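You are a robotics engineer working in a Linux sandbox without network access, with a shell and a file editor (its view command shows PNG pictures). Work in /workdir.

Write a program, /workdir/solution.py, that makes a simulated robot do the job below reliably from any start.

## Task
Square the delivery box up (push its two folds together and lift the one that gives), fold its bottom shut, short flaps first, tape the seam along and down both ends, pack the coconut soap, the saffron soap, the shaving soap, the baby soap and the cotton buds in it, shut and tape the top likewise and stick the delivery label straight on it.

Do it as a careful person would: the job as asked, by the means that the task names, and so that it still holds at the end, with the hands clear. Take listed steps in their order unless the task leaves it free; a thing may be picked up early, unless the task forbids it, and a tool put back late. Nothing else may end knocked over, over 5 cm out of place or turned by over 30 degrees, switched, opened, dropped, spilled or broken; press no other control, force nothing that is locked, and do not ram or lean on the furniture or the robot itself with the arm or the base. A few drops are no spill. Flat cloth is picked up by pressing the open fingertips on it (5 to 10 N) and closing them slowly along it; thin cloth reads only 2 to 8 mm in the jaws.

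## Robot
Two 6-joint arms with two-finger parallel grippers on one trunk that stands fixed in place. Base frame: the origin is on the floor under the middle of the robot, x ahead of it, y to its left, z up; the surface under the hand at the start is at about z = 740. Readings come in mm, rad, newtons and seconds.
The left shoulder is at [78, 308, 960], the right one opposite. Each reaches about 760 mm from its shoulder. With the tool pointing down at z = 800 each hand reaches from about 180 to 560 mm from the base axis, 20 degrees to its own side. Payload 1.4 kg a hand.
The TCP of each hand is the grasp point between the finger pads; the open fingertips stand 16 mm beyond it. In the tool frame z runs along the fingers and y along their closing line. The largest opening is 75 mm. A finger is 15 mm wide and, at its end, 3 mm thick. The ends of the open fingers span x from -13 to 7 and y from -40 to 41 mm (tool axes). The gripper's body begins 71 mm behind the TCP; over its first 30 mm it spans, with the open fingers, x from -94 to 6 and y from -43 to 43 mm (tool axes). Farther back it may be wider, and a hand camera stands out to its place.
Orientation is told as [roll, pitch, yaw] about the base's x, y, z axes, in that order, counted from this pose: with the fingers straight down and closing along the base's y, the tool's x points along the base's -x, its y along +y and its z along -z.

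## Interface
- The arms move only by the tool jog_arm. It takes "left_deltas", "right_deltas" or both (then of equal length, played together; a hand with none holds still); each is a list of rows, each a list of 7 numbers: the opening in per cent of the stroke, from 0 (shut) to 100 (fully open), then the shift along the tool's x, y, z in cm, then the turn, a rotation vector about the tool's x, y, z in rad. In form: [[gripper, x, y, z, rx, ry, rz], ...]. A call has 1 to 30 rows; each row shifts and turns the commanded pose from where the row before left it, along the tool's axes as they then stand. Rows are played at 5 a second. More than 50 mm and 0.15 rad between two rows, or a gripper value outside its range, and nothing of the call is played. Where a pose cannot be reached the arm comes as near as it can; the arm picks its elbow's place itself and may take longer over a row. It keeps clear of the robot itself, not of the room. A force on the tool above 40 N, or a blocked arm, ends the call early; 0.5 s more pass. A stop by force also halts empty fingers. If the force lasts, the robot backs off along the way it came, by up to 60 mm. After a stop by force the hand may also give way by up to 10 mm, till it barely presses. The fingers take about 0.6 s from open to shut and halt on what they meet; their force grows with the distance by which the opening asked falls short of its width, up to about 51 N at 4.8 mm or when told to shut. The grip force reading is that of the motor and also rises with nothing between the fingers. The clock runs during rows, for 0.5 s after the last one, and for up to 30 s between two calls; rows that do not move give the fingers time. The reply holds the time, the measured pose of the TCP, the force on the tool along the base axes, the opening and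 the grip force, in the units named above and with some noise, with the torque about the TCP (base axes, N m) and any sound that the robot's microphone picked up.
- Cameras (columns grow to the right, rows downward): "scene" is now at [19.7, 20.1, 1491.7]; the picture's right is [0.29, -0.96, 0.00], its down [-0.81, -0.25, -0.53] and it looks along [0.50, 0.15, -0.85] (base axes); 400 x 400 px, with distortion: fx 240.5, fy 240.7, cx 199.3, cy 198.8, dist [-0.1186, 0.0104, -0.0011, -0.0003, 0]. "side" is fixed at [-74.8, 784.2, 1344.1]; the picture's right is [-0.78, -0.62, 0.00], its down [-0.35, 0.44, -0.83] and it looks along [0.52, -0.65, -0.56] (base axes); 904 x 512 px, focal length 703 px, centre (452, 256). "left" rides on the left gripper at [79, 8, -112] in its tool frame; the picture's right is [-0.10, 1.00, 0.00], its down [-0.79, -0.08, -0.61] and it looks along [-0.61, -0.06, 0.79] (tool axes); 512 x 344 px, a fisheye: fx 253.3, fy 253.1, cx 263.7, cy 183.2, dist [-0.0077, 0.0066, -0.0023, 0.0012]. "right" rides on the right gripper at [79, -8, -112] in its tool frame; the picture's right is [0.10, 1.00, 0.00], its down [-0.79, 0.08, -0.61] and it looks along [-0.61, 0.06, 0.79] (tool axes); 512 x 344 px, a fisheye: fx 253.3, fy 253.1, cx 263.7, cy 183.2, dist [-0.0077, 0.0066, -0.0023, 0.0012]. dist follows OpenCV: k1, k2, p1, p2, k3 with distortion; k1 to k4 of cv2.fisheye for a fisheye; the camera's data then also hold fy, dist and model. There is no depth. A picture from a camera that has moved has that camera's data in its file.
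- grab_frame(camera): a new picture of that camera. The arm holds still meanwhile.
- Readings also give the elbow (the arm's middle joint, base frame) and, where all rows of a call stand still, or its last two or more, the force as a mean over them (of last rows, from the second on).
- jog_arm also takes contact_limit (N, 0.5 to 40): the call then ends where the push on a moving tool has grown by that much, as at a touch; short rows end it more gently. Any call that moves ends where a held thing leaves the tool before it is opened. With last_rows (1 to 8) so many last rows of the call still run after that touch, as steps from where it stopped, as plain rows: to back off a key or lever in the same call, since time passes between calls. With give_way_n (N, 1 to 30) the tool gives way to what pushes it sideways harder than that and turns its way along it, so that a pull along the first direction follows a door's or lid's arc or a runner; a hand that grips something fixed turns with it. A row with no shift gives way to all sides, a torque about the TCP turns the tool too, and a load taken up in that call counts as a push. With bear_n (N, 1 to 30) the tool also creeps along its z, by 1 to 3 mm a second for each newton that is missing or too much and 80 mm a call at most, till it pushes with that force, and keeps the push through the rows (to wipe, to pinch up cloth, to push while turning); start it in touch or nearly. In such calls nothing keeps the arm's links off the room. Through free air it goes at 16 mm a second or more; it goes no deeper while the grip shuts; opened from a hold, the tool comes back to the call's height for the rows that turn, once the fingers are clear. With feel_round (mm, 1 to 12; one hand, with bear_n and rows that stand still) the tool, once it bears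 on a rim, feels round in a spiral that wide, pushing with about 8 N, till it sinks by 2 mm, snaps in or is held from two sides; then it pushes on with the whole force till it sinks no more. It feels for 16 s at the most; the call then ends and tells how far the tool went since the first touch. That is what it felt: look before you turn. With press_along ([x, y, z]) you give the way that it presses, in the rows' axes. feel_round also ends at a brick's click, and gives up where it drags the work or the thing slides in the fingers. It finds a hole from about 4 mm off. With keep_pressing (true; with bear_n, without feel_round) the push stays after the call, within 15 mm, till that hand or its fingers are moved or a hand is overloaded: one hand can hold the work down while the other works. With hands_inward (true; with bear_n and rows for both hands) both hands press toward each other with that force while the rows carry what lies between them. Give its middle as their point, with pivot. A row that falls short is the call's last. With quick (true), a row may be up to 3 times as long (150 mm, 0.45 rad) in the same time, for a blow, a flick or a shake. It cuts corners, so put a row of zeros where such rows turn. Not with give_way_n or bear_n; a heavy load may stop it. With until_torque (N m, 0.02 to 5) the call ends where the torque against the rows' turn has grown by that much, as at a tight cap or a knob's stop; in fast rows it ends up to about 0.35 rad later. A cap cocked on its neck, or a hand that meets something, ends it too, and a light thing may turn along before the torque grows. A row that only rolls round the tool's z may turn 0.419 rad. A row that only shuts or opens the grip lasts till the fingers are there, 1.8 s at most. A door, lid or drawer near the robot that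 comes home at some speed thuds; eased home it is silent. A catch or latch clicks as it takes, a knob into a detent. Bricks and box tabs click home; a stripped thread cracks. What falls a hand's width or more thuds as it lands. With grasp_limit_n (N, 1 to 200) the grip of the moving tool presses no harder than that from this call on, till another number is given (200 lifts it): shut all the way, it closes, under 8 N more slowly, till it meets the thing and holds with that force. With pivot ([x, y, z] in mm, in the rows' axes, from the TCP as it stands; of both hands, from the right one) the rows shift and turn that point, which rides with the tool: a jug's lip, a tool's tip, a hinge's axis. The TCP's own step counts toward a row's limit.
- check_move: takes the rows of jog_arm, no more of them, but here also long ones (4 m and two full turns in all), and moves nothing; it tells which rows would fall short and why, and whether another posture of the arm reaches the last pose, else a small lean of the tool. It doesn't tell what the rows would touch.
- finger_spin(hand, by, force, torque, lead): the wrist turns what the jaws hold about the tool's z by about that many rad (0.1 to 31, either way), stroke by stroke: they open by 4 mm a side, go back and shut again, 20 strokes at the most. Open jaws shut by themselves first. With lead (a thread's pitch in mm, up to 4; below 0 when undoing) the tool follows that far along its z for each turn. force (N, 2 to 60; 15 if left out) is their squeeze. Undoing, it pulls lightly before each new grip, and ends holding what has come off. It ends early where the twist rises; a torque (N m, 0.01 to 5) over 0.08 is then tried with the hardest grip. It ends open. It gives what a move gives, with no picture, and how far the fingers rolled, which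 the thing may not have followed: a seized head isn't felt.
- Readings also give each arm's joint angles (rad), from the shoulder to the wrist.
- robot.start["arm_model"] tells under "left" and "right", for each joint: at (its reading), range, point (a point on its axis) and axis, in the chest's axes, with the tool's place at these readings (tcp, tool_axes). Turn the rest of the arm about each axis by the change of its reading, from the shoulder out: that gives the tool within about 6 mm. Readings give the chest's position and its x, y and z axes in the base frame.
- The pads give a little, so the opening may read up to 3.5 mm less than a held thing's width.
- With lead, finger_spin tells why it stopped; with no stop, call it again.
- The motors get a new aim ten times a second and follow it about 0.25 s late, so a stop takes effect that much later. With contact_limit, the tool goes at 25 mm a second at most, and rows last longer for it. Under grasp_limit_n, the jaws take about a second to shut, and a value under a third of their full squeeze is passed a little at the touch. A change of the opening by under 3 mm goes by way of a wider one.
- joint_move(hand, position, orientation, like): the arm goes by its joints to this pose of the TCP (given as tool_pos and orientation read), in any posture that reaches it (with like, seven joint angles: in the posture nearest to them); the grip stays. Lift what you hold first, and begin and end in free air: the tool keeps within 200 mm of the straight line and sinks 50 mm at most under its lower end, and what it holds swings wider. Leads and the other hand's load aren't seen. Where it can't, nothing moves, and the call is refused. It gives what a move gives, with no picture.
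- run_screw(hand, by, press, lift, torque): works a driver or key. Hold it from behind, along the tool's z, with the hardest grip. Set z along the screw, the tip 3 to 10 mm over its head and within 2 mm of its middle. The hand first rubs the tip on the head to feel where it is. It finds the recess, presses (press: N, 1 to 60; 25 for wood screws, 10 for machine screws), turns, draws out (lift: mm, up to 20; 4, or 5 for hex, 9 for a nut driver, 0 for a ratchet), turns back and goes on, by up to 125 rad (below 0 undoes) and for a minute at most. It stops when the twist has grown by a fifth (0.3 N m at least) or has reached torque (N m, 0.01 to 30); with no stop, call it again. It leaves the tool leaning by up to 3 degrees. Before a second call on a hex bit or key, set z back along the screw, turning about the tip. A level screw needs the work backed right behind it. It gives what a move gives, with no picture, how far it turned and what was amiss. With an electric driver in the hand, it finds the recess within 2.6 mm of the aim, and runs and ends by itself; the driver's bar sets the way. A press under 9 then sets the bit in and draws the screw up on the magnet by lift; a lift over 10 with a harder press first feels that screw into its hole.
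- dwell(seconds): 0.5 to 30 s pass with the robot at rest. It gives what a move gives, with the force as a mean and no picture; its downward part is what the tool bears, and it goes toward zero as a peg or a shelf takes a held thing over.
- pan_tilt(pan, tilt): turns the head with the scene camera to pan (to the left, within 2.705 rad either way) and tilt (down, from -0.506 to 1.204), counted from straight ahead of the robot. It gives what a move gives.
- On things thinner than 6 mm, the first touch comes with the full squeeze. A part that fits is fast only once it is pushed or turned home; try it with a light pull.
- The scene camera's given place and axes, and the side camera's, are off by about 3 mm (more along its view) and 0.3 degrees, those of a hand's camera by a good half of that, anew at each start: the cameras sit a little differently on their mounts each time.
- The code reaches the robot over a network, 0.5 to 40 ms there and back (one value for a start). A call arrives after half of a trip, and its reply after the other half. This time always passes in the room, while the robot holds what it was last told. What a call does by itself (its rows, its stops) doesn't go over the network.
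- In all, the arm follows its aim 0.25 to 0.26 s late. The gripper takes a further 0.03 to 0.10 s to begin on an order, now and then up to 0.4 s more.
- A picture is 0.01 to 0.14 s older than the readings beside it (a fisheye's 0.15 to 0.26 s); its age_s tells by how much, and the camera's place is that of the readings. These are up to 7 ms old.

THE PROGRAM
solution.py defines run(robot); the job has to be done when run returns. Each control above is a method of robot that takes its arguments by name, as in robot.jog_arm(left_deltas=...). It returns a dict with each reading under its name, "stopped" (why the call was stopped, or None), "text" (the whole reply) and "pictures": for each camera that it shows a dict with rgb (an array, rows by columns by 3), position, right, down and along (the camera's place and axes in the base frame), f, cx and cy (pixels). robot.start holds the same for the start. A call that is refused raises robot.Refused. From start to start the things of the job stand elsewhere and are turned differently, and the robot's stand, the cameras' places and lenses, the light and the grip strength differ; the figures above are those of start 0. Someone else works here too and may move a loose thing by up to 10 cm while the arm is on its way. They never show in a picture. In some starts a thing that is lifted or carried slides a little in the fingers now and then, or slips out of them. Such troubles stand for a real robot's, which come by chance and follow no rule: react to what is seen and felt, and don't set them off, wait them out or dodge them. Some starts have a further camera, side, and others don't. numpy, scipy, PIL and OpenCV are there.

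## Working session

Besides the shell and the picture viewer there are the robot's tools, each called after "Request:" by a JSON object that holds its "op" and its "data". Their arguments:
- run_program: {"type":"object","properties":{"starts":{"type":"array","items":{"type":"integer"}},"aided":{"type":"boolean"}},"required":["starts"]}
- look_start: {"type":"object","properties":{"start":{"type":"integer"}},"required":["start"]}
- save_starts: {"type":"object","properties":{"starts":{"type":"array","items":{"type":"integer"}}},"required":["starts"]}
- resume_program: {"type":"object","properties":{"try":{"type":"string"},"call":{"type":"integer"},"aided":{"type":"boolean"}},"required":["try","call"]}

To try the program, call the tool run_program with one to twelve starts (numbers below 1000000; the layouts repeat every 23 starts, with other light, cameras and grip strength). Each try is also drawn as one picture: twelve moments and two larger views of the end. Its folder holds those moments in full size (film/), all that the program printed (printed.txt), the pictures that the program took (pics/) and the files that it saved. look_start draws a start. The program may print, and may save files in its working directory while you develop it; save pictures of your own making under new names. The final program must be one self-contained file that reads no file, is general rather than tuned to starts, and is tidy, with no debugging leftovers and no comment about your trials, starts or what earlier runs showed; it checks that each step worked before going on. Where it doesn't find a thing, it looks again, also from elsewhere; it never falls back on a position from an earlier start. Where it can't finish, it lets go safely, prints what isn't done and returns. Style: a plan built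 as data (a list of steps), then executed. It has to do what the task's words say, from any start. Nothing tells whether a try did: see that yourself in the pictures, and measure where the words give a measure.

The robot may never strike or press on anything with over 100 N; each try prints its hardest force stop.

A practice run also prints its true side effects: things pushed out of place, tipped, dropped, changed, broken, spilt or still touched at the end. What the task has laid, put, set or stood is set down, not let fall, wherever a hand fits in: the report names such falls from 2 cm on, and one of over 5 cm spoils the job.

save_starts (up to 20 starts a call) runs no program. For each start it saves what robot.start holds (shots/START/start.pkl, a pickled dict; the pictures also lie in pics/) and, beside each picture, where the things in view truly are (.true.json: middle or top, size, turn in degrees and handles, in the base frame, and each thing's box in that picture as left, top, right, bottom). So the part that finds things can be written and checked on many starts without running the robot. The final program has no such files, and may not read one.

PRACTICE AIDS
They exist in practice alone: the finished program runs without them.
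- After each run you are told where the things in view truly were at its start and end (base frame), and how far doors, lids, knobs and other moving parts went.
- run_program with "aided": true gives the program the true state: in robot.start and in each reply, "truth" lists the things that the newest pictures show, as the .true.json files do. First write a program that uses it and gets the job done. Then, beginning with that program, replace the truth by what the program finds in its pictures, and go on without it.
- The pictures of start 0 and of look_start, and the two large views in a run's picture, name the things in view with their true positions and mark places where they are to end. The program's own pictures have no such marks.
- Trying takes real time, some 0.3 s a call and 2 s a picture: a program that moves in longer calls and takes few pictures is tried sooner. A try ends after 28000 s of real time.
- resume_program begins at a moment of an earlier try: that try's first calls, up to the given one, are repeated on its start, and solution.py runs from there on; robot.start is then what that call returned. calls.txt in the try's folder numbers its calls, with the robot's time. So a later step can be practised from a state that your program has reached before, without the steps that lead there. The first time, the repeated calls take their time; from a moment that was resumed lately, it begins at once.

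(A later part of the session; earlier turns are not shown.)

View /workdir/view/a.jpg

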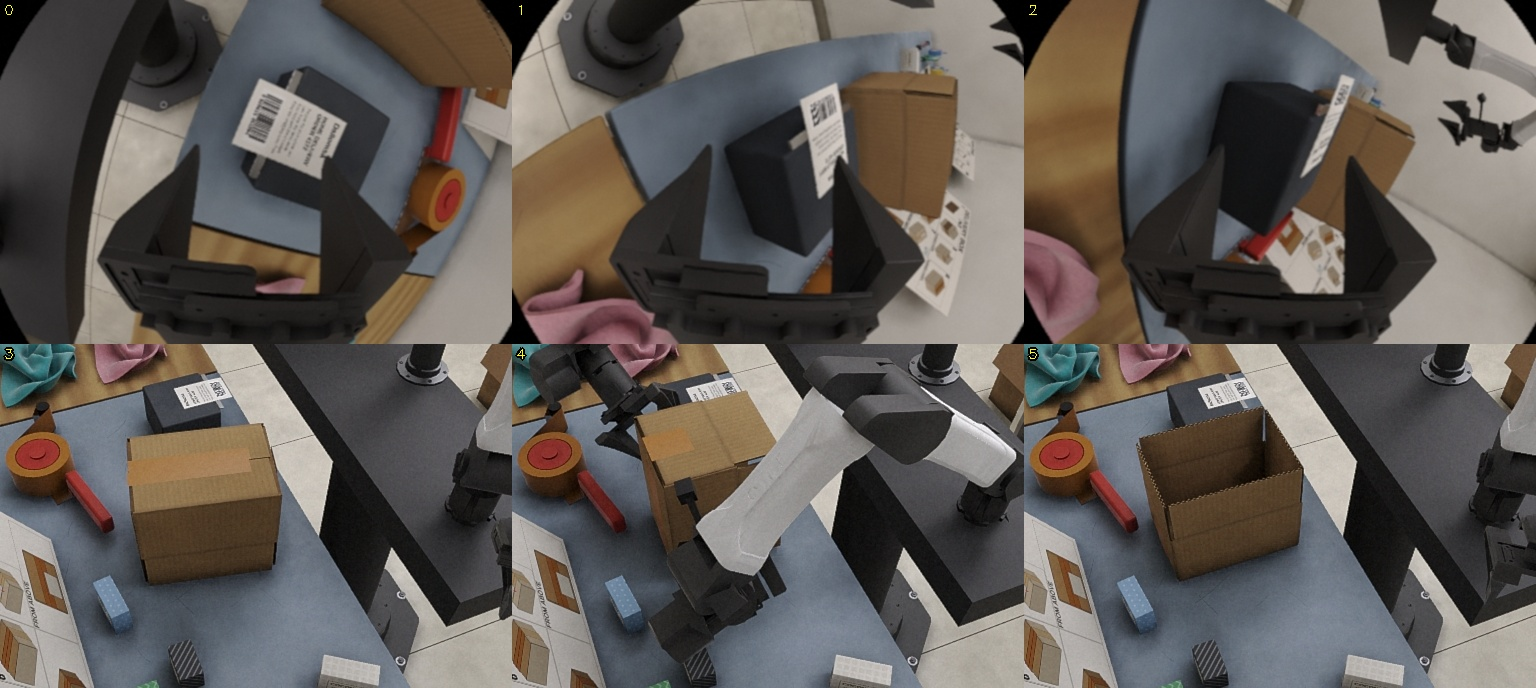

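```bash
cd /workdir && ls && wc -l src/*.py dev/*.py
```

```text
dev
pics
runs
shots
solution.py
src
start0
view
  243 src/a_geom.py
  101 src/b_model.py
   63 src/c_body.py
  329 src/d_rig.py
   49 dev/cal1.py
   27 dev/cal2.py
   33 dev/cal3.py
   35 dev/cal4.py
   32 dev/cal5.py
    3 dev/dry.py
   40 dev/exp_held.py
   34 dev/feas1.py
   15 dev/mont.py
    7 dev/sh.py
   12 dev/truth.py
  184 dev/x.py
  351 dev/y.py
 1558 total
```

```bash
cd /workdir && cat src/a_geom.py src/b_model.py src/c_body.py
```

```text
import math

import cv2
import numpy as np
from scipy import ndimage
from scipy.optimize import least_squares
from scipy.spatial.distance import cdist
from scipy.spatial.transform import Rotation

# ----------------------------------------------------------------------------------------------
# Geometry (mm and rad; poses are 4 x 4 matrices in the base frame)
# ----------------------------------------------------------------------------------------------

X, Y, Z = np.eye(3)
DEG = math.pi / 180
TABLE = 740.0


def vec(*values):
    return np.array(values, float)


def unit(v):
    v = np.asarray(v, float)
    return v / np.linalg.norm(v)


def rot(axis, angle):
    return cv2.Rodrigues(np.asarray(axis, float) * angle)[0]


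def rotvec(R):
    return Rotation.from_matrix(R[:3, :3]).as_rotvec()


def pose(p=(0, 0, 0), R=None):
    T = np.eye(4)
    T[:3, 3] = p
    if R is not None:
        T[:3, :3] = R
    return T


def inv(T):
    return pose(-T[:3, :3].T @ T[:3, 3], T[:3, :3].T)


def apply(T, points):
    return np.asarray(points, float) @ T[:3, :3].T + T[:3, 3]


def shifted(T, by):
    return pose(T[:3, 3] + by, T[:3, :3])


def turn_about(point, axis, angle):
    R = rot(axis, angle)
    return pose(point - R @ point, R)


def blend(A, B, s):
    turn = rotvec(A[:3, :3].T @ B[:3, :3])
    return pose(A[:3, 3] + s * (B[:3, 3] - A[:3, 3]), A[:3, :3] @ rot(turn, s))


def apart(A, B):
    """Distance and angle between two poses."""
    return np.linalg.norm(A[:3, 3] - B[:3, 3]), np.linalg.norm(rotvec(A[:3, :3].T @ B[:3, :3]))


def wrap(angle, period=2 * math.pi):
    return (angle + period / 2) % period - period / 2


def heading(v):
    return math.atan2(v[1], v[0])


def level(angle):
    return vec(math.cos(angle), math.sin(angle), 0)


def flat_pose(x, y, yaw, z=TABLE):
    return pose((x, y, z), rot(Z, yaw))


def tool_axes(fingers, closing):
    """Tool orientation from the fingers' direction and, roughly, their closing line."""
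    z = unit(fingers)
    x = unit(np.cross(closing, z))
    return np.column_stack([x, np.cross(z, x), z])


def aimed(yaw, lean, roll=0.0):
    """Tool that leans from straight down toward the heading yaw and is rolled about its fingers."""
    return rot(Z, yaw) @ rot(Y, -lean) @ np.diag([-1.0, 1.0, -1.0]) @ rot(Z, roll)


# ----------------------------------------------------------------------------------------------
# Arm kinematics
# ----------------------------------------------------------------------------------------------

SIDE = {"left": 1, "right": -1}
JOINT_AXES = (Z, Y, Y, Y, Z, X)
JOINT_ZERO = vec(0, 0, math.pi / 2, 0, 0, 0)
LINKS = (vec(20, 0, 0), vec(0, 0, 264), vec(245, 0, 60), vec(74, 0, 0), vec(0, 0, 0), vec(166.3, 0, -44))
TOOL_IN_WRIST = np.column_stack([-Z, Y, X])
JOINT_LOW = vec(-2.58, -1.535, 0.035, -1.535, -1.535, -2.059)
JOINT_HIGH = vec(2.58, 2.059, 3.054, 1.535, 1.535, 2.059)


def arm_base(hand):
    return vec(60, 300 * SIDE[hand], 960)


def joints_from_reading(hand, a):
    s = SIDE[hand]
    return vec(-s * a[0], a[1], a[3], a[4], s * (a[5] - math.pi / 2), -s * a[6])


def joints_as_reading(hand, q):
    s = SIDE[hand]
    return [float(a) for a in (-s * q[0], q[1], 0, q[2], q[3], s * q[4] + math.pi / 2, -s * q[5])]


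def chain(hand, q):
    """Tool pose, and each joint's point, axis and link orientation."""
    p, R, points, axes, frames = arm_base(hand), np.eye(3), [], [], []
    for axis, angle, link in zip(JOINT_AXES, q - JOINT_ZERO, LINKS):
        points.append(p)
        axes.append(R @ axis)
        R = R @ rot(axis, angle)
        frames.append(R)
        p = p + R @ link
    return pose(p, R @ TOOL_IN_WRIST), np.array(points), np.array(axes), frames


def forward(hand, q):
    return chain(hand, q)[0]


def jacobian(hand, q):
    T, points, axes, _ = chain(hand, q)
    return np.vstack([np.cross(axes, T[:3, 3] - points).T, axes.T])


def inverse(hand, T):
    """Joint angles for a tool pose, and their least margin to a limit (below 0: out of reach)."""
    R = T[:3, :3] @ TOOL_IN_WRIST.T
    wrist = T[:3, 3] - R @ LINKS[5] - arm_base(hand)
    q1 = heading(wrist)
    M = rot(Z, -q1) @ R
    pitch = math.atan2(-M[2, 0], M[0, 0])
    q5 = math.asin(max(-1.0, min(1.0, M[1, 0])))
    q6 = math.atan2(-M[1, 2], M[1, 1])
    out = math.hypot(wrist[0], wrist[1]) - LINKS[0][0] - LINKS[3][0] * math.cos(pitch)
    up = wrist[2] + LINKS[3][0] * math.sin(pitch)
    upper, fore, span = LINKS[1][2], math.hypot(LINKS[2][0], LINKS[2][2]), math.hypot(out, up)
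    bend = math.acos(max(-1.0, min(1.0, (span ** 2 - upper ** 2 - fore ** 2) / (2 * upper * fore))))
    q2 = math.atan2(out, up) - math.atan2(fore * math.sin(bend), upper + fore * math.cos(bend))
    q3 = bend + math.atan2(LINKS[2][2], LINKS[2][0])
    q = vec(q1, q2, q3, wrap(pitch - q2 - q3 + math.pi / 2), q5, q6)
    margin = min((q - JOINT_LOW).min(), (JOINT_HIGH - q).min(), (upper + fore - 3 - span) / 100)
    return q, margin


# ----------------------------------------------------------------------------------------------
# Cameras
# ----------------------------------------------------------------------------------------------

class View:
    """A picture with its lens and its camera's pose."""

    def __init__(self, data):
        self.rgb = np.asarray(data["rgb"])
        self.height, self.width = self.rgb.shape[:2]
        axes = np.column_stack([data["right"], data["down"], data["along"]])
        self.pose = pose(data["position"], Rotation.from_matrix(axes).as_matrix())
        self.focal = vec(data["f"], data.get("fy", data["f"]))
        self.centre = vec(data["cx"], data["cy"])
        self.model = data.get("model", "pinhole")
        self.dist = np.asarray(data.get("dist", np.zeros(5)), float)
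        self.hidden = None

    def _distort(self, x, y):
        k1, k2, p1, p2, k3 = self.dist
        r2 = x * x + y * y
        gain = 1 + r2 * (k1 + r2 * (k2 + r2 * k3))
        return (x * gain + 2 * p1 * x * y + p2 * (r2 + 2 * x * x),
                y * gain + p1 * (r2 + 2 * y * y) + 2 * p2 * x * y)

    def _fisheye_gain(self, angle):
        a2 = angle * angle
        return 1 + a2 * (self.dist[0] + a2 * (self.dist[1] + a2 * (self.dist[2] + a2 * self.dist[3])))

    def pixels(self, local):
        """Pixels of points given in the camera's own frame."""
        x, y, z = local[..., 0], local[..., 1], local[..., 2]
        if self.model == "fisheye":
            r = np.maximum(np.hypot(x, y), 1e-9)
            angle = np.minimum(np.arctan2(r, z), 1.8)
            scale = angle * self._fisheye_gain(angle) / r
            u, v = x * scale, y * scale
        else:
            z = np.maximum(z, 1e-3)
            u, v = self._distort(np.clip(x / z, -3, 3), np.clip(y / z, -3, 3))
        return np.stack([u, v], -1) * self.focal + self.centre

    def project(self, points):
        return self.pixels(apply(inv(self.pose), points))

    def local_rays(self, pixels):
        n = (np.asarray(pixels, float) - self.centre) / self.focal
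        u, v = n[..., 0], n[..., 1]
        if self.model == "fisheye":
            r = np.maximum(np.hypot(u, v), 1e-9)
            angle = r
            for _ in range(5):
                angle = r / self._fisheye_gain(angle)
            return np.stack([u / r * np.sin(angle), v / r * np.sin(angle), np.cos(angle)], -1)
        x, y = u, v
        for _ in range(15):
            du, dv = self._distort(x, y)
            x, y = x + u - du, y + v - dv
        rays = np.stack([x, y, np.ones_like(x)], -1)
        return rays / np.linalg.norm(rays, axis=-1, keepdims=True)

    def rays(self, pixels):
        return self.local_rays(pixels) @ self.pose[:3, :3].T

    def on_level(self, pixels, z):
        """Where the pixels' rays meet the level plane at height z."""
        rays, eye = self.rays(pixels), self.pose[:3, 3]
        return eye + rays * ((z - eye[2]) / np.minimum(rays[..., 2:], -1e-6))

    def usable(self, pixels, border=3):
        u, v = pixels[..., 0], pixels[..., 1]
        ok = (u >= border) & (v >= border) & (u < self.width - 1 - border) & (v < self.height - 1 - border)
        if self.model == "fisheye":
            ok &= np.hypot(u - self.centre[0], v - self.centre[1]) < 1.03 * self.focal[0]
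        if self.hidden is not None:
            ok &= ~self.hidden[np.where(ok, v, 0).astype(int), np.where(ok, u, 0).astype(int)]
        return ok
from a_geom import *

# ----------------------------------------------------------------------------------------------
# Shapes made of blocks: a block is a pair of its middle's pose and its half sizes
# ----------------------------------------------------------------------------------------------

CARD = 3.6
LENGTH, WIDTH = 200.0, 140.0
HALF_HEIGHT = {"front": 50.6, "right": 47.0, "back": 50.6, "left": 47.0}
FLAP = 71.3
WALLS = ("front", "right", "back", "left")
FLAT = 2.2 * DEG


def block(T, low, high):
    low, high = vec(*low), vec(*high)
    return T @ pose((low + high) / 2), np.abs(high - low) / 2


def wall_frames(corner):
    """Each wall's inner face (x along it, y inward, z toward the top) about the box's middle."""
    along, across = X * LENGTH / 2, level(corner) * WIDTH / 2
    return {"front": pose(-across), "right": pose(along, rot(Z, corner)),
            "back": pose(across, rot(Z, math.pi)), "left": pose(-along, rot(Z, corner + math.pi))}


def carton(T, corner=90 * DEG, flaps=None):
    """Blocks of the box at pose T; flaps maps (wall, +1 top or -1 bottom) to the inward fold."""
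    blocks = {}
    for name, frame in wall_frames(corner).items():
        half, high = (LENGTH if name in ("front", "back") else WIDTH) / 2, HALF_HEIGHT[name]
        blocks[name] = block(T @ frame, (-half - 1, -CARD, -high), (half + 1, 0, high))
        for end in (1, -1):
            fold = (flaps or {}).get((name, end), 0.0)
            hinge = T @ frame @ pose((0, -CARD / 2, end * high), rot(X, -end * fold))
            blocks[name, end] = block(hinge, (2.3 - half, -CARD / 2, 0), (half - 2.3, CARD / 2, end * FLAP))
    return blocks


def ray_depths(blocks, eye, rays):
    """How far along each ray the nearest block is met (infinite where none is)."""
    nearest = np.full(rays.shape[:-1], np.inf)
    for T, half in blocks:
        origin = (eye - T[:3, 3]) @ T[:3, :3]
        slope = 1 / (rays @ T[:3, :3] + 1e-12)
        a, b = (-half - origin) * slope, (half - origin) * slope
        enter, leave = np.minimum(a, b).max(-1), np.maximum(a, b).min(-1)
        nearest = np.where((enter < leave) & (enter > 0) & (enter < nearest), enter, nearest)
    return nearest


def sample(image, pixels):
    """The image's values at fractional pixels, for an array of any shape."""
    flat = pixels.reshape(-1, 2).astype(np.float32)
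    count = len(flat)
    flat = np.resize(flat, (count // 1000 + 1, 1000, 2))
    values = cv2.remap(image, flat, None, cv2.INTER_LINEAR, borderMode=cv2.BORDER_REPLICATE)
    return values.reshape((-1,) + image.shape[2:])[:count].reshape(pixels.shape[:-1] + image.shape[2:])


class Outline:
    """Points on the visible rims of a shape, each tied to its block, with outward normals in the picture."""

    def __init__(self, view, blocks, screens=(), spacing=7.0):
        eye, owner, local, tangent = view.pose[:3, 3], [], [], []
        for index, (T, half) in enumerate(blocks):
            seen = (eye - T[:3, 3]) @ T[:3, :3]
            for a, b, c in ((0, 1, 2), (1, 2, 0), (2, 0, 1)):
                count = int(2 * half[a] / spacing)
                for sb, sc in ((1, 1), (1, -1), (-1, 1), (-1, -1)):
                    if count and (sb * seen[b] > half[b]) != (sc * seen[c] > half[c]):
                        points = np.zeros((count, 3))
                        points[:, a] = (np.arange(count) + 0.5) * 2 / count - 1
                        points[:, b], points[:, c] = sb, sc
                        owner += [index] * count
                        local += list(points)
                        tangent += [T[:3, a]] * count
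        self.owner, self.local = np.array(owner, int), np.reshape(local, (-1, 3))
        points = self.points(blocks)
        self.pixels = view.project(points)
        along = view.project(points + np.reshape(tangent, (-1, 3))) - self.pixels
        scale = np.linalg.norm(along, axis=1)
        self.normals = np.column_stack([along[:, 1], -along[:, 0]]) / np.maximum(scale, 1e-9)[:, None]
        inward = view.project(self.points(blocks, 0.99)) - self.pixels
        self.normals *= np.where((inward * self.normals).sum(1) > 0, -1, 1)[:, None]
        depth = np.linalg.norm(points - eye, axis=1)
        free = ray_depths(list(blocks) + list(screens), eye, (points - eye) / depth[:, None]) > depth - 0.5
        self.behind = ray_depths(blocks, eye, view.rays(self.pixels + 1.0 * self.normals)) - depth
        self.outer = np.isinf(self.behind)
        for out in (2.5, 4.0, 6.0):
            self.outer &= np.isinf(ray_depths(blocks, eye, view.rays(self.pixels + out * self.normals)))
        self.keep(free & view.usable(self.pixels) & (scale * spacing > 1.0))

    def points(self, blocks, shrink=1.0):
        poses, halves = np.array([b[0] for b in blocks])[self.owner], np.array([b[1] for b in blocks])[self.owner]
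        return np.einsum("nij,nj->ni", poses[:, :3, :3], self.local * halves * shrink) + poses[:, :3, 3]

    def keep(self, chosen):
        for name in ("owner", "local", "pixels", "normals", "behind", "outer"):
            setattr(self, name, getattr(self, name)[chosen])
        return self
from b_model import *

# ----------------------------------------------------------------------------------------------
# The arm as a set of balls, for keeping clear of things
# ----------------------------------------------------------------------------------------------


def beads(start, end, count):
    return np.linspace(start, end, count)


ARM_BALLS = {
    1: beads((0, 0, 60, 42), (0, 0, 264, 46), 5),
    2: beads((30, 0, 55, 42), (215, 0, 60, 34), 6),
    3: np.array([(0, 14, 0, 36), (0, -14, 0, 36), (35, 0, 55, 32), (74, 0, 48, 36), (74, 0, 70, 36)]),
}
HAND_BALLS = np.vstack([
    beads((-44, 0, -118, 35), (-44, 0, -175, 36), 3),
    *[beads((x, -36, -86, 16), (x, 36, -86, 16), 4) for x in (-82, -57, -31, -6)],
    beads((0, 0, -130, 10), (60, 0, -124, 10), 4), (83, 0, -121, 25),
])
FINGER_BALLS = np.vstack([
    (-4, 0, 13, 3), (4, 0, 13, 3), (3, 1, 5, 4), (-7, 1, 5, 4), beads((2, 2, -4, 5), (-12, 2, -4, 5), 2),
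    beads((1, 3, -15, 6), (-18, 3, -15, 6), 3), beads((0, 5, -28, 7), (-28, 5, -28, 7), 3),
    beads((-2, 8, -42, 9), (-41, 8, -42, 9), 3), beads((-5, 14, -59, 13), (-78, 14, -64, 13), 4),
])


def turns(axis, angles):
    K = np.cross(np.eye(3), axis)
    return np.eye(3) + np.sin(angles)[:, None, None] * K + (1 - np.cos(angles))[:, None, None] * (K @ K)


def hand_balls(gap, carried=None):
    """Balls of the gripper in the tool frame, the fingers first."""
    finger = FINGER_BALLS + (0, gap / 2, 0, 0)
    return np.vstack([finger, finger * (1, -1, 1, 1), HAND_BALLS] + ([] if carried is None else [carried]))


def arm_balls(hand, postures, tool_balls):
    """Centres (posture, ball, 3) and radii of the tool's and the links' balls."""
    angles = np.atleast_2d(postures) - JOINT_ZERO
    p, R = np.tile(arm_base(hand), (len(angles), 1)), np.eye(3)
    centres = []
    for joint, (axis, link) in enumerate(zip(JOINT_AXES, LINKS)):
        R = R @ turns(axis, angles[:, joint])
        if joint in ARM_BALLS:
            centres.append(p[:, None] + ARM_BALLS[joint][:, :3] @ R.transpose(0, 2, 1))
        p = p + R @ link
    centres.insert(0, p[:, None] + tool_balls[:, :3] @ (R @ TOOL_IN_WRIST).transpose(0, 2, 1))
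    return np.concatenate(centres, 1), np.concatenate([tool_balls[:, 3]] + [b[:, 3] for b in ARM_BALLS.values()])


def block_distance(blocks, points):
    """Signed distance from each point to the nearest block."""
    nearest = np.full(points.shape[:-1], np.inf)
    for T, half in blocks:
        out = np.abs((points - T[:3, 3]) @ T[:3, :3]) - half
        beyond = np.maximum(out, 0)
        distance = np.sqrt(np.einsum("...i,...i", beyond, beyond))
        inside = np.maximum(np.maximum(out[..., 0], out[..., 1]), out[..., 2])
        nearest = np.minimum(nearest, distance + np.minimum(inside, 0))
    return nearest
```

```bash
cd /workdir && cat src/d_rig.py
```

```text
from c_body import *

# ----------------------------------------------------------------------------------------------
# Moving the soft arms
# ----------------------------------------------------------------------------------------------

TIP = vec(0, 0, 16)
STROKE = 75.0
SOFTNESS = 1 / vec(90, 90, 90, 10, 10, 9)
UNREAD_FLEX = vec(0.11, 0.11, 0.11, 0.035, 0.035, 0.035)
FRICTION = vec(0.6, 0.6, 0.6, 0.06, 0.06, 0.06)
MOST_TRIM = vec(9, 9, 9, 3, 3, 2)
FIXED = {
    "table": [block(np.eye(4), (0, -1500, 500), (1500, 1500, TABLE))],
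    "trunk": [block(np.eye(4), (-90, -448, 830), (190, 448, 897)), block(np.eye(4), (-90, -50, 890), (15, 50, 1560))],
}


class Trouble(Exception):
    """A step did not go as it should."""


class Stopped(Trouble):
    """A move ended early."""


class Aim:
    """Where the tool is truly to be, and the force with which its point `at` is to push there."""

    trim = np.zeros(6)

    def __init__(self, T, push=(0, 0, 0), at=TIP, trim=trim):
        self.pose, self.push, self.at, self.trim = T, np.asarray(push, float), at, trim

    def toward(self, other, s):
        return Aim(blend(self.pose, other.pose, s), self.push + s * (other.push - self.push),
                   other.at if other.push.any() else self.at, self.trim + s * (other.trim - self.trim))


def tip_at(point, R, push=(0, 0, 0)):
    return Aim(pose(point, R) @ pose(-TIP), push)


class Arm:
    """One arm: its errors, its load and what it was last told."""

    def __init__(self, hand, reply):
        self.hand = hand
        self.zeros, self.stand = np.zeros(6), np.eye(4)
        self.weight, self.weight_at, self.carried = 0.0, np.zeros(3), None
        self.read(reply)
        self.command, self.opening, self.aim = self.reading, self.gap, Aim(self.reading)

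    def read(self, reply):
        turn = Rotation.from_euler("xyz", reply[self.hand + "_orientation"]).as_matrix()
        self.reading = pose(reply[self.hand + "_tool_pos"], turn @ np.diag([-1.0, 1.0, -1.0]))
        self.gap = min(STROKE, max(0.0, reply[self.hand + "_finger_gap"]))
        self.angles = joints_from_reading(self.hand, reply[self.hand + "_joint angles"])

    def carry(self, weight=0.0, at=(0, 0, 0), balls=None):
        self.weight, self.weight_at, self.carried = weight, vec(*at), balls

    def balls(self, gap=None):
        return hand_balls(max(self.gap, self.opening) if gap is None else gap, self.carried)

    def body(self, postures, gap=None):
        centres, radii = arm_balls(self.hand, postures, self.balls(gap))
        return apply(self.stand, centres), radii

    def posture_for(self, T):
        return inverse(self.hand, inv(self.stand) @ T)

    def pose_for(self, posture):
        return self.stand @ forward(self.hand, posture)

    def lag(self):
        return inverse(self.hand, self.command)[0] - inverse(self.hand, self.reading)[0]

    def posture(self):
        return inverse(self.hand, self.reading)[0] + self.zeros - UNREAD_FLEX * self.lag()

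    def tool(self):
        return self.pose_for(self.posture())

    def tip(self):
        return apply(self.tool(), TIP)

    def levers(self, posture, at):
        """Joint torques for each newton along the base axes at a point of the tool."""
        T, points, axes, _ = chain(self.hand, posture)
        return np.cross(axes, apply(T, at) - points) / 1000

    def order(self, aim):
        """The command that brings the tool to the aim."""
        posture, margin = self.posture_for(aim.pose)
        if margin < -0.03:
            raise Trouble(f"the {self.hand} hand cannot reach {aim.pose[:3, 3].round()}")
        torque = aim.trim.copy()
        if aim.push.any():
            torque += self.levers(posture, aim.at) @ aim.push
        if self.weight:
            torque += self.levers(posture, self.weight_at)[:, 2] * self.weight
        told = posture - self.zeros + SOFTNESS * (1 + UNREAD_FLEX) * torque
        return forward(self.hand, np.clip(told, COMMAND_LOW, COMMAND_HIGH))

    def torques(self):
        """What the joints bear beyond the load, from how far they give way."""
        return self.lag() / SOFTNESS - self.levers(self.posture(), self.weight_at)[:, 2] * self.weight

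    def push(self, at=TIP, along=None):
        """The likeliest force with which the tool pushes, mainly along a direction where one is known."""
        spread = 900 * np.eye(3) if along is None else 900 * np.outer(along, along) + 0.5 * np.eye(3)
        levers = self.levers(self.posture(), at)
        return spread @ levers.T @ np.linalg.solve(levers @ spread @ levers.T + np.diag(FRICTION ** 2), self.torques())

    def trimmed(self, aim):
        """The aim, with the torques added that now hold the tool off its course."""
        trim, pressing = self.torques(), aim if aim.push.any() else self.aim
        if pressing.push.any():
            along = unit(pressing.push)
            trim = trim - self.levers(self.posture(), pressing.at) @ along * (self.push(pressing.at, along) @ along)
        return Aim(aim.pose, aim.push, aim.at, trim / max(1, np.abs(trim / MOST_TRIM).max()))


COMMAND_LOW = np.maximum(JOINT_LOW + 0.004, vec(-9, -9, 0.3, -9, -9, -9))
COMMAND_HIGH = JOINT_HIGH - 0.004


class Rig:
    """The robot, with moves that keep clear of the known things."""

    def __init__(self, robot):
        self.robot = robot
        self.arms = {hand: Arm(hand, robot.start) for hand in SIDE}
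        self.things = dict(FIXED)
        self.random = np.random.default_rng(0)

    def call(self, control, **arguments):
        reply = getattr(self.robot, control)(**arguments)
        if "t" in reply:
            for arm in self.arms.values():
                arm.read(reply)
        return reply

    def wait(self, seconds):
        self.call("dwell", seconds=seconds)

    def play(self, tracks, **options):
        """Plays, for each hand, a list of (aim, command) pairs, one to a row."""
        count = max(len(track) for track in tracks.values())
        for first in range(0, count, 30):
            rows = {}
            for hand, track in tracks.items():
                arm, rows[hand + "_deltas"] = self.arms[hand], []
                for index in range(first, min(count, first + 30)):
                    arm.aim, command = track[min(index, len(track) - 1)]
                    change, arm.command = inv(arm.command) @ command, command
                    row = np.r_[100 * arm.opening / STROKE, change[:3, 3] / 10, rotvec(change)]
                    rows[hand + "_deltas"].append(row.tolist())
            reply = self.call("jog_arm", **rows, **options)
            if reply["stopped"] or "out of reach" in reply["text"]:
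                for hand in tracks:
                    arm = self.arms[hand]
                    arm.command = arm.reading
                    arm.aim = Aim(arm.tool())
                raise Stopped(reply["stopped"] or "a hand could not go all the way")

    def follow(self, step=10.0, turn=0.1, **ways):
        """Both hands go straight from aim to aim, in step with each other."""
        ways = {hand: [a if isinstance(a, Aim) else Aim(a) for a in (way if isinstance(way, list) else [way])]
                for hand, way in ways.items()}
        tracks = {hand: [(self.arms[hand].aim, self.arms[hand].command)] for hand in ways}
        for index in range(max(len(way) for way in ways.values())):
            legs = {hand: (tracks[hand][-1][0], way[min(index, len(way) - 1)]) for hand, way in ways.items()}
            rows = 1.0
            for hand, (start, end) in legs.items():
                far, wide = apart(start.pose, end.pose)
                told_far, told_wide = apart(tracks[hand][-1][1], self.arms[hand].order(end))
                rows = max(rows, far / step, wide / turn, told_far / max(step, 15), told_wide / 0.12)
            rows = math.ceil(rows - 0.05)
            for row in range(1, rows + 1):
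                self._add_row(tracks, {hand: start.toward(end, row / rows) for hand, (start, end) in legs.items()})
        self.play({hand: track[1:] for hand, track in tracks.items()})

    def feel(self, step=6.0, **aims):
        """One short move that makes up for whatever held the hands back before it."""
        aims = {hand: aim if isinstance(aim, Aim) else Aim(aim) for hand, aim in aims.items()}
        self.follow(step, **{hand: self.arms[hand].trimmed(aim) for hand, aim in aims.items()})

    def _add_row(self, tracks, aims):
        orders = {hand: (tracks[hand][-1][1], self.arms[hand].order(aim)) for hand, aim in aims.items()}
        parts = int(max((vec(*apart(*pair)) / (48, 0.145)).max() for pair in orders.values())) + 1
        for hand, (before, after) in orders.items():
            tracks[hand] += [(aims[hand], blend(before, after, (part + 1) / parts)) for part in range(parts)]

    def grip(self, limit=None, **gaps):
        for hand, gap in gaps.items():
            self.arms[hand].opening = gap
        options = {} if limit is None else {"grasp_limit_n": limit}
        self.play({hand: [(self.arms[hand].aim, self.arms[hand].command)] for hand in gaps}, **options)

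    def blocks(self, without=()):
        return [b for name, blocks in self.things.items() if name not in without for b in blocks]

    def other(self, hand):
        return self.arms["left" if hand == "right" else "right"]

    def room(self, hand, postures, blocks, beside=None, gap=None, touched=()):
        """Clearance of each ball in each posture; the fingers alone may meet the touched blocks."""
        centres, radii = self.arms[hand].body(postures, gap)
        room = block_distance(blocks, centres)
        if touched:
            rest = slice(2 * len(FINGER_BALLS), None)
            room[:, rest] = np.minimum(room[:, rest], block_distance(touched, centres[:, rest]) + 10)
        if beside is not None:
            distances = cdist(centres.reshape(-1, 3), beside[0].reshape(-1, 3)) - beside[1]
            room = np.minimum(room, distances.min(1).reshape(room.shape) - 10)
        return room - radii

    def ease(self, hand, poses, blocks, gap=None, beside=None, floor=-np.inf, touched=()):
        """How comfortably the poses are reached: the least of clearance (mm) and joint margin (0.01 rad)."""
        solved = []
        for T in poses:
            solved.append(self.arms[hand].posture_for(T.pose if isinstance(T, Aim) else T))
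            if 100 * solved[-1][1] <= floor:
                return 100 * solved[-1][1]
        postures, margins = zip(*solved)
        return min(100 * min(margins), self.room(hand, np.array(postures), blocks, beside, gap, touched).min())

    def route(self, hand, goal, beside, margin=18.0):
        """Postures that lead to the goal clear of everything."""
        arm, blocks = self.arms[hand], self.blocks()
        ends = np.array([arm.posture_for(arm.aim.pose)[0], goal])
        end_room, end_centres = self.room(hand, ends, blocks, beside), arm.body(ends)[0]

        def free(a, b):
            postures = np.linspace(a, b, int(np.abs((b - a) * JOINT_SWEEP).sum() / 14) + 2)
            for some in (postures[2::5], postures):
                if len(some):
                    gone = np.linalg.norm(arm.body(some)[0][:, None] - end_centres, axis=-1)
                    needed = np.minimum(margin, (end_room - 3 + 0.12 * gone).min(1))
                    if (self.room(hand, some, blocks, beside) < needed).any():
                        return False
            return True

        path = self._search(*ends, free)
        if path is None:
            raise Trouble(f"no free way for the {hand} arm")
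        for _ in range(25 if len(path) > 2 else 0):
            first, last = sorted(self.random.uniform(0, len(path) - 1, 2))
            a, b = (path[int(s)] + s % 1 * (path[int(s) + 1] - path[int(s)]) for s in (first, last))
            if int(first) < int(last) and free(a, b):
                path = path[:int(first) + 1] + [a, b] + path[int(last) + 1:]
        return path

    def _search(self, start, goal, free):
        """Grows a tree of postures from either end till the two join."""
        if free(start, goal):
            return [start, goal]
        trees = [[[start]], [[goal]]]
        for attempt in range(1500):
            tree, facing = trees[attempt % 2], trees[1 - attempt % 2]
            spread = vec(0.4, 0.5, 0.5, 0.6, 0.5, 0.6) * self.random.uniform(0.2, 1 + attempt / 300)
            target = start + self.random.uniform() * (goal - start) + spread * self.random.normal(size=6)
            target = np.clip(target, COMMAND_LOW + 0.12, COMMAND_HIGH - 0.12)
            branch = min(tree, key=lambda path: np.linalg.norm((path[-1] - target) * JOINT_SWEEP))
            far = np.linalg.norm((branch[-1] - target) * JOINT_SWEEP)
            target = branch[-1] + (target - branch[-1]) * min(1, self.random.uniform(40, 250) / far)
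            if free(branch[-1], target):
                tree.append(branch + [target])
                nearest = min(facing, key=lambda path: np.linalg.norm((path[-1] - target) * JOINT_SWEEP))
                if free(target, nearest[-1]):
                    return (tree[-1] + nearest[::-1])[::1 - 2 * (attempt % 2)]
        return None

    def travel(self, step=40.0, **goals):
        """Takes the hands to their goals through free air, both at once where their ways are apart."""
        standing = {hand: arm.posture() for hand, arm in self.arms.items()}
        paths = {}
        for hand, goal in goals.items():
            arm, other = self.arms[hand], self.other(hand)
            posture, margin = arm.posture_for(goal.pose if isinstance(goal, Aim) else goal)
            if margin < -0.03:
                raise Trouble(f"the {hand} hand cannot reach its goal")
            paths[hand] = self._paced(arm, self.route(hand, posture, other.body(standing[other.hand])), step)
            standing[hand] = posture
        groups = [[hand] for hand in paths]
        if len(paths) == 2:
            rows = np.arange(max(len(path) for path in paths.values()))
            (a, ra), (b, rb) = (self.arms[h].body(p[np.minimum(rows, len(p) - 1)]) for h, p in paths.items())
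            if min((cdist(p, q) - ra[:, None] - rb).min() for p, q in zip(a, b)) > 50:
                groups = [list(paths)]
        for group in groups:
            self.follow(48, 0.145, **{hand: [self.arms[hand].pose_for(q) for q in paths[hand]] for hand in group})

    @staticmethod
    def _paced(arm, path, step):
        """One posture for each row along the path, with a gentle start and end."""
        fine = np.vstack([np.linspace(a, b, 12, endpoint=False) for a, b in zip(path, path[1:])] + [path[-1]])
        poses = [arm.pose_for(q) for q in fine]
        costs = [max(vec(*apart(a, b)) / (step, 0.12 * step / 40)) for a, b in zip(poses, poses[1:])]
        costs = np.r_[0, np.cumsum(np.maximum(costs, np.abs(np.diff(fine, axis=0)).max(1) / 0.2))]
        speeds = np.r_[0.5, np.ones(math.ceil(max(0, costs[-1] - 1.4))), 0.6, 0.3]
        marks = np.cumsum(speeds) / speeds.sum() * costs[-1]
        return np.column_stack([np.interp(marks, costs, joint) for joint in fine.T])


JOINT_SWEEP = vec(450, 450, 400, 250, 180, 100)


def best_choice(score, low, high, seeds=(), tries=400, enough=np.inf):
    """The values between low and high that score best: a random search that narrows round the leaders."""
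    random, low, high = np.random.default_rng(0), vec(*low), vec(*high)
    leaders = []
    for attempt in range(tries):
        if attempt < len(seeds):
            values = np.clip(seeds[attempt], low, high)
        elif attempt < tries // 4:
            values = random.uniform(low, high)
        else:
            left = 1 - attempt / tries
            parent = leaders[int(random.uniform() * left * len(leaders))][1]
            spread = (high - low) * (0.03 + 0.25 * left) * random.uniform(0.2, 1)
            values = np.clip(parent + spread * random.normal(size=len(low)) * (random.uniform(size=len(low)) < 0.6), low, high)
        floor = leaders[-1][0] if len(leaders) == 8 else -np.inf
        leaders = sorted(leaders + [(score(values, floor), values)], key=lambda leader: -leader[0])[:8]
        if leaders[0][0] >= enough:
            break
    return leaders[0]
```

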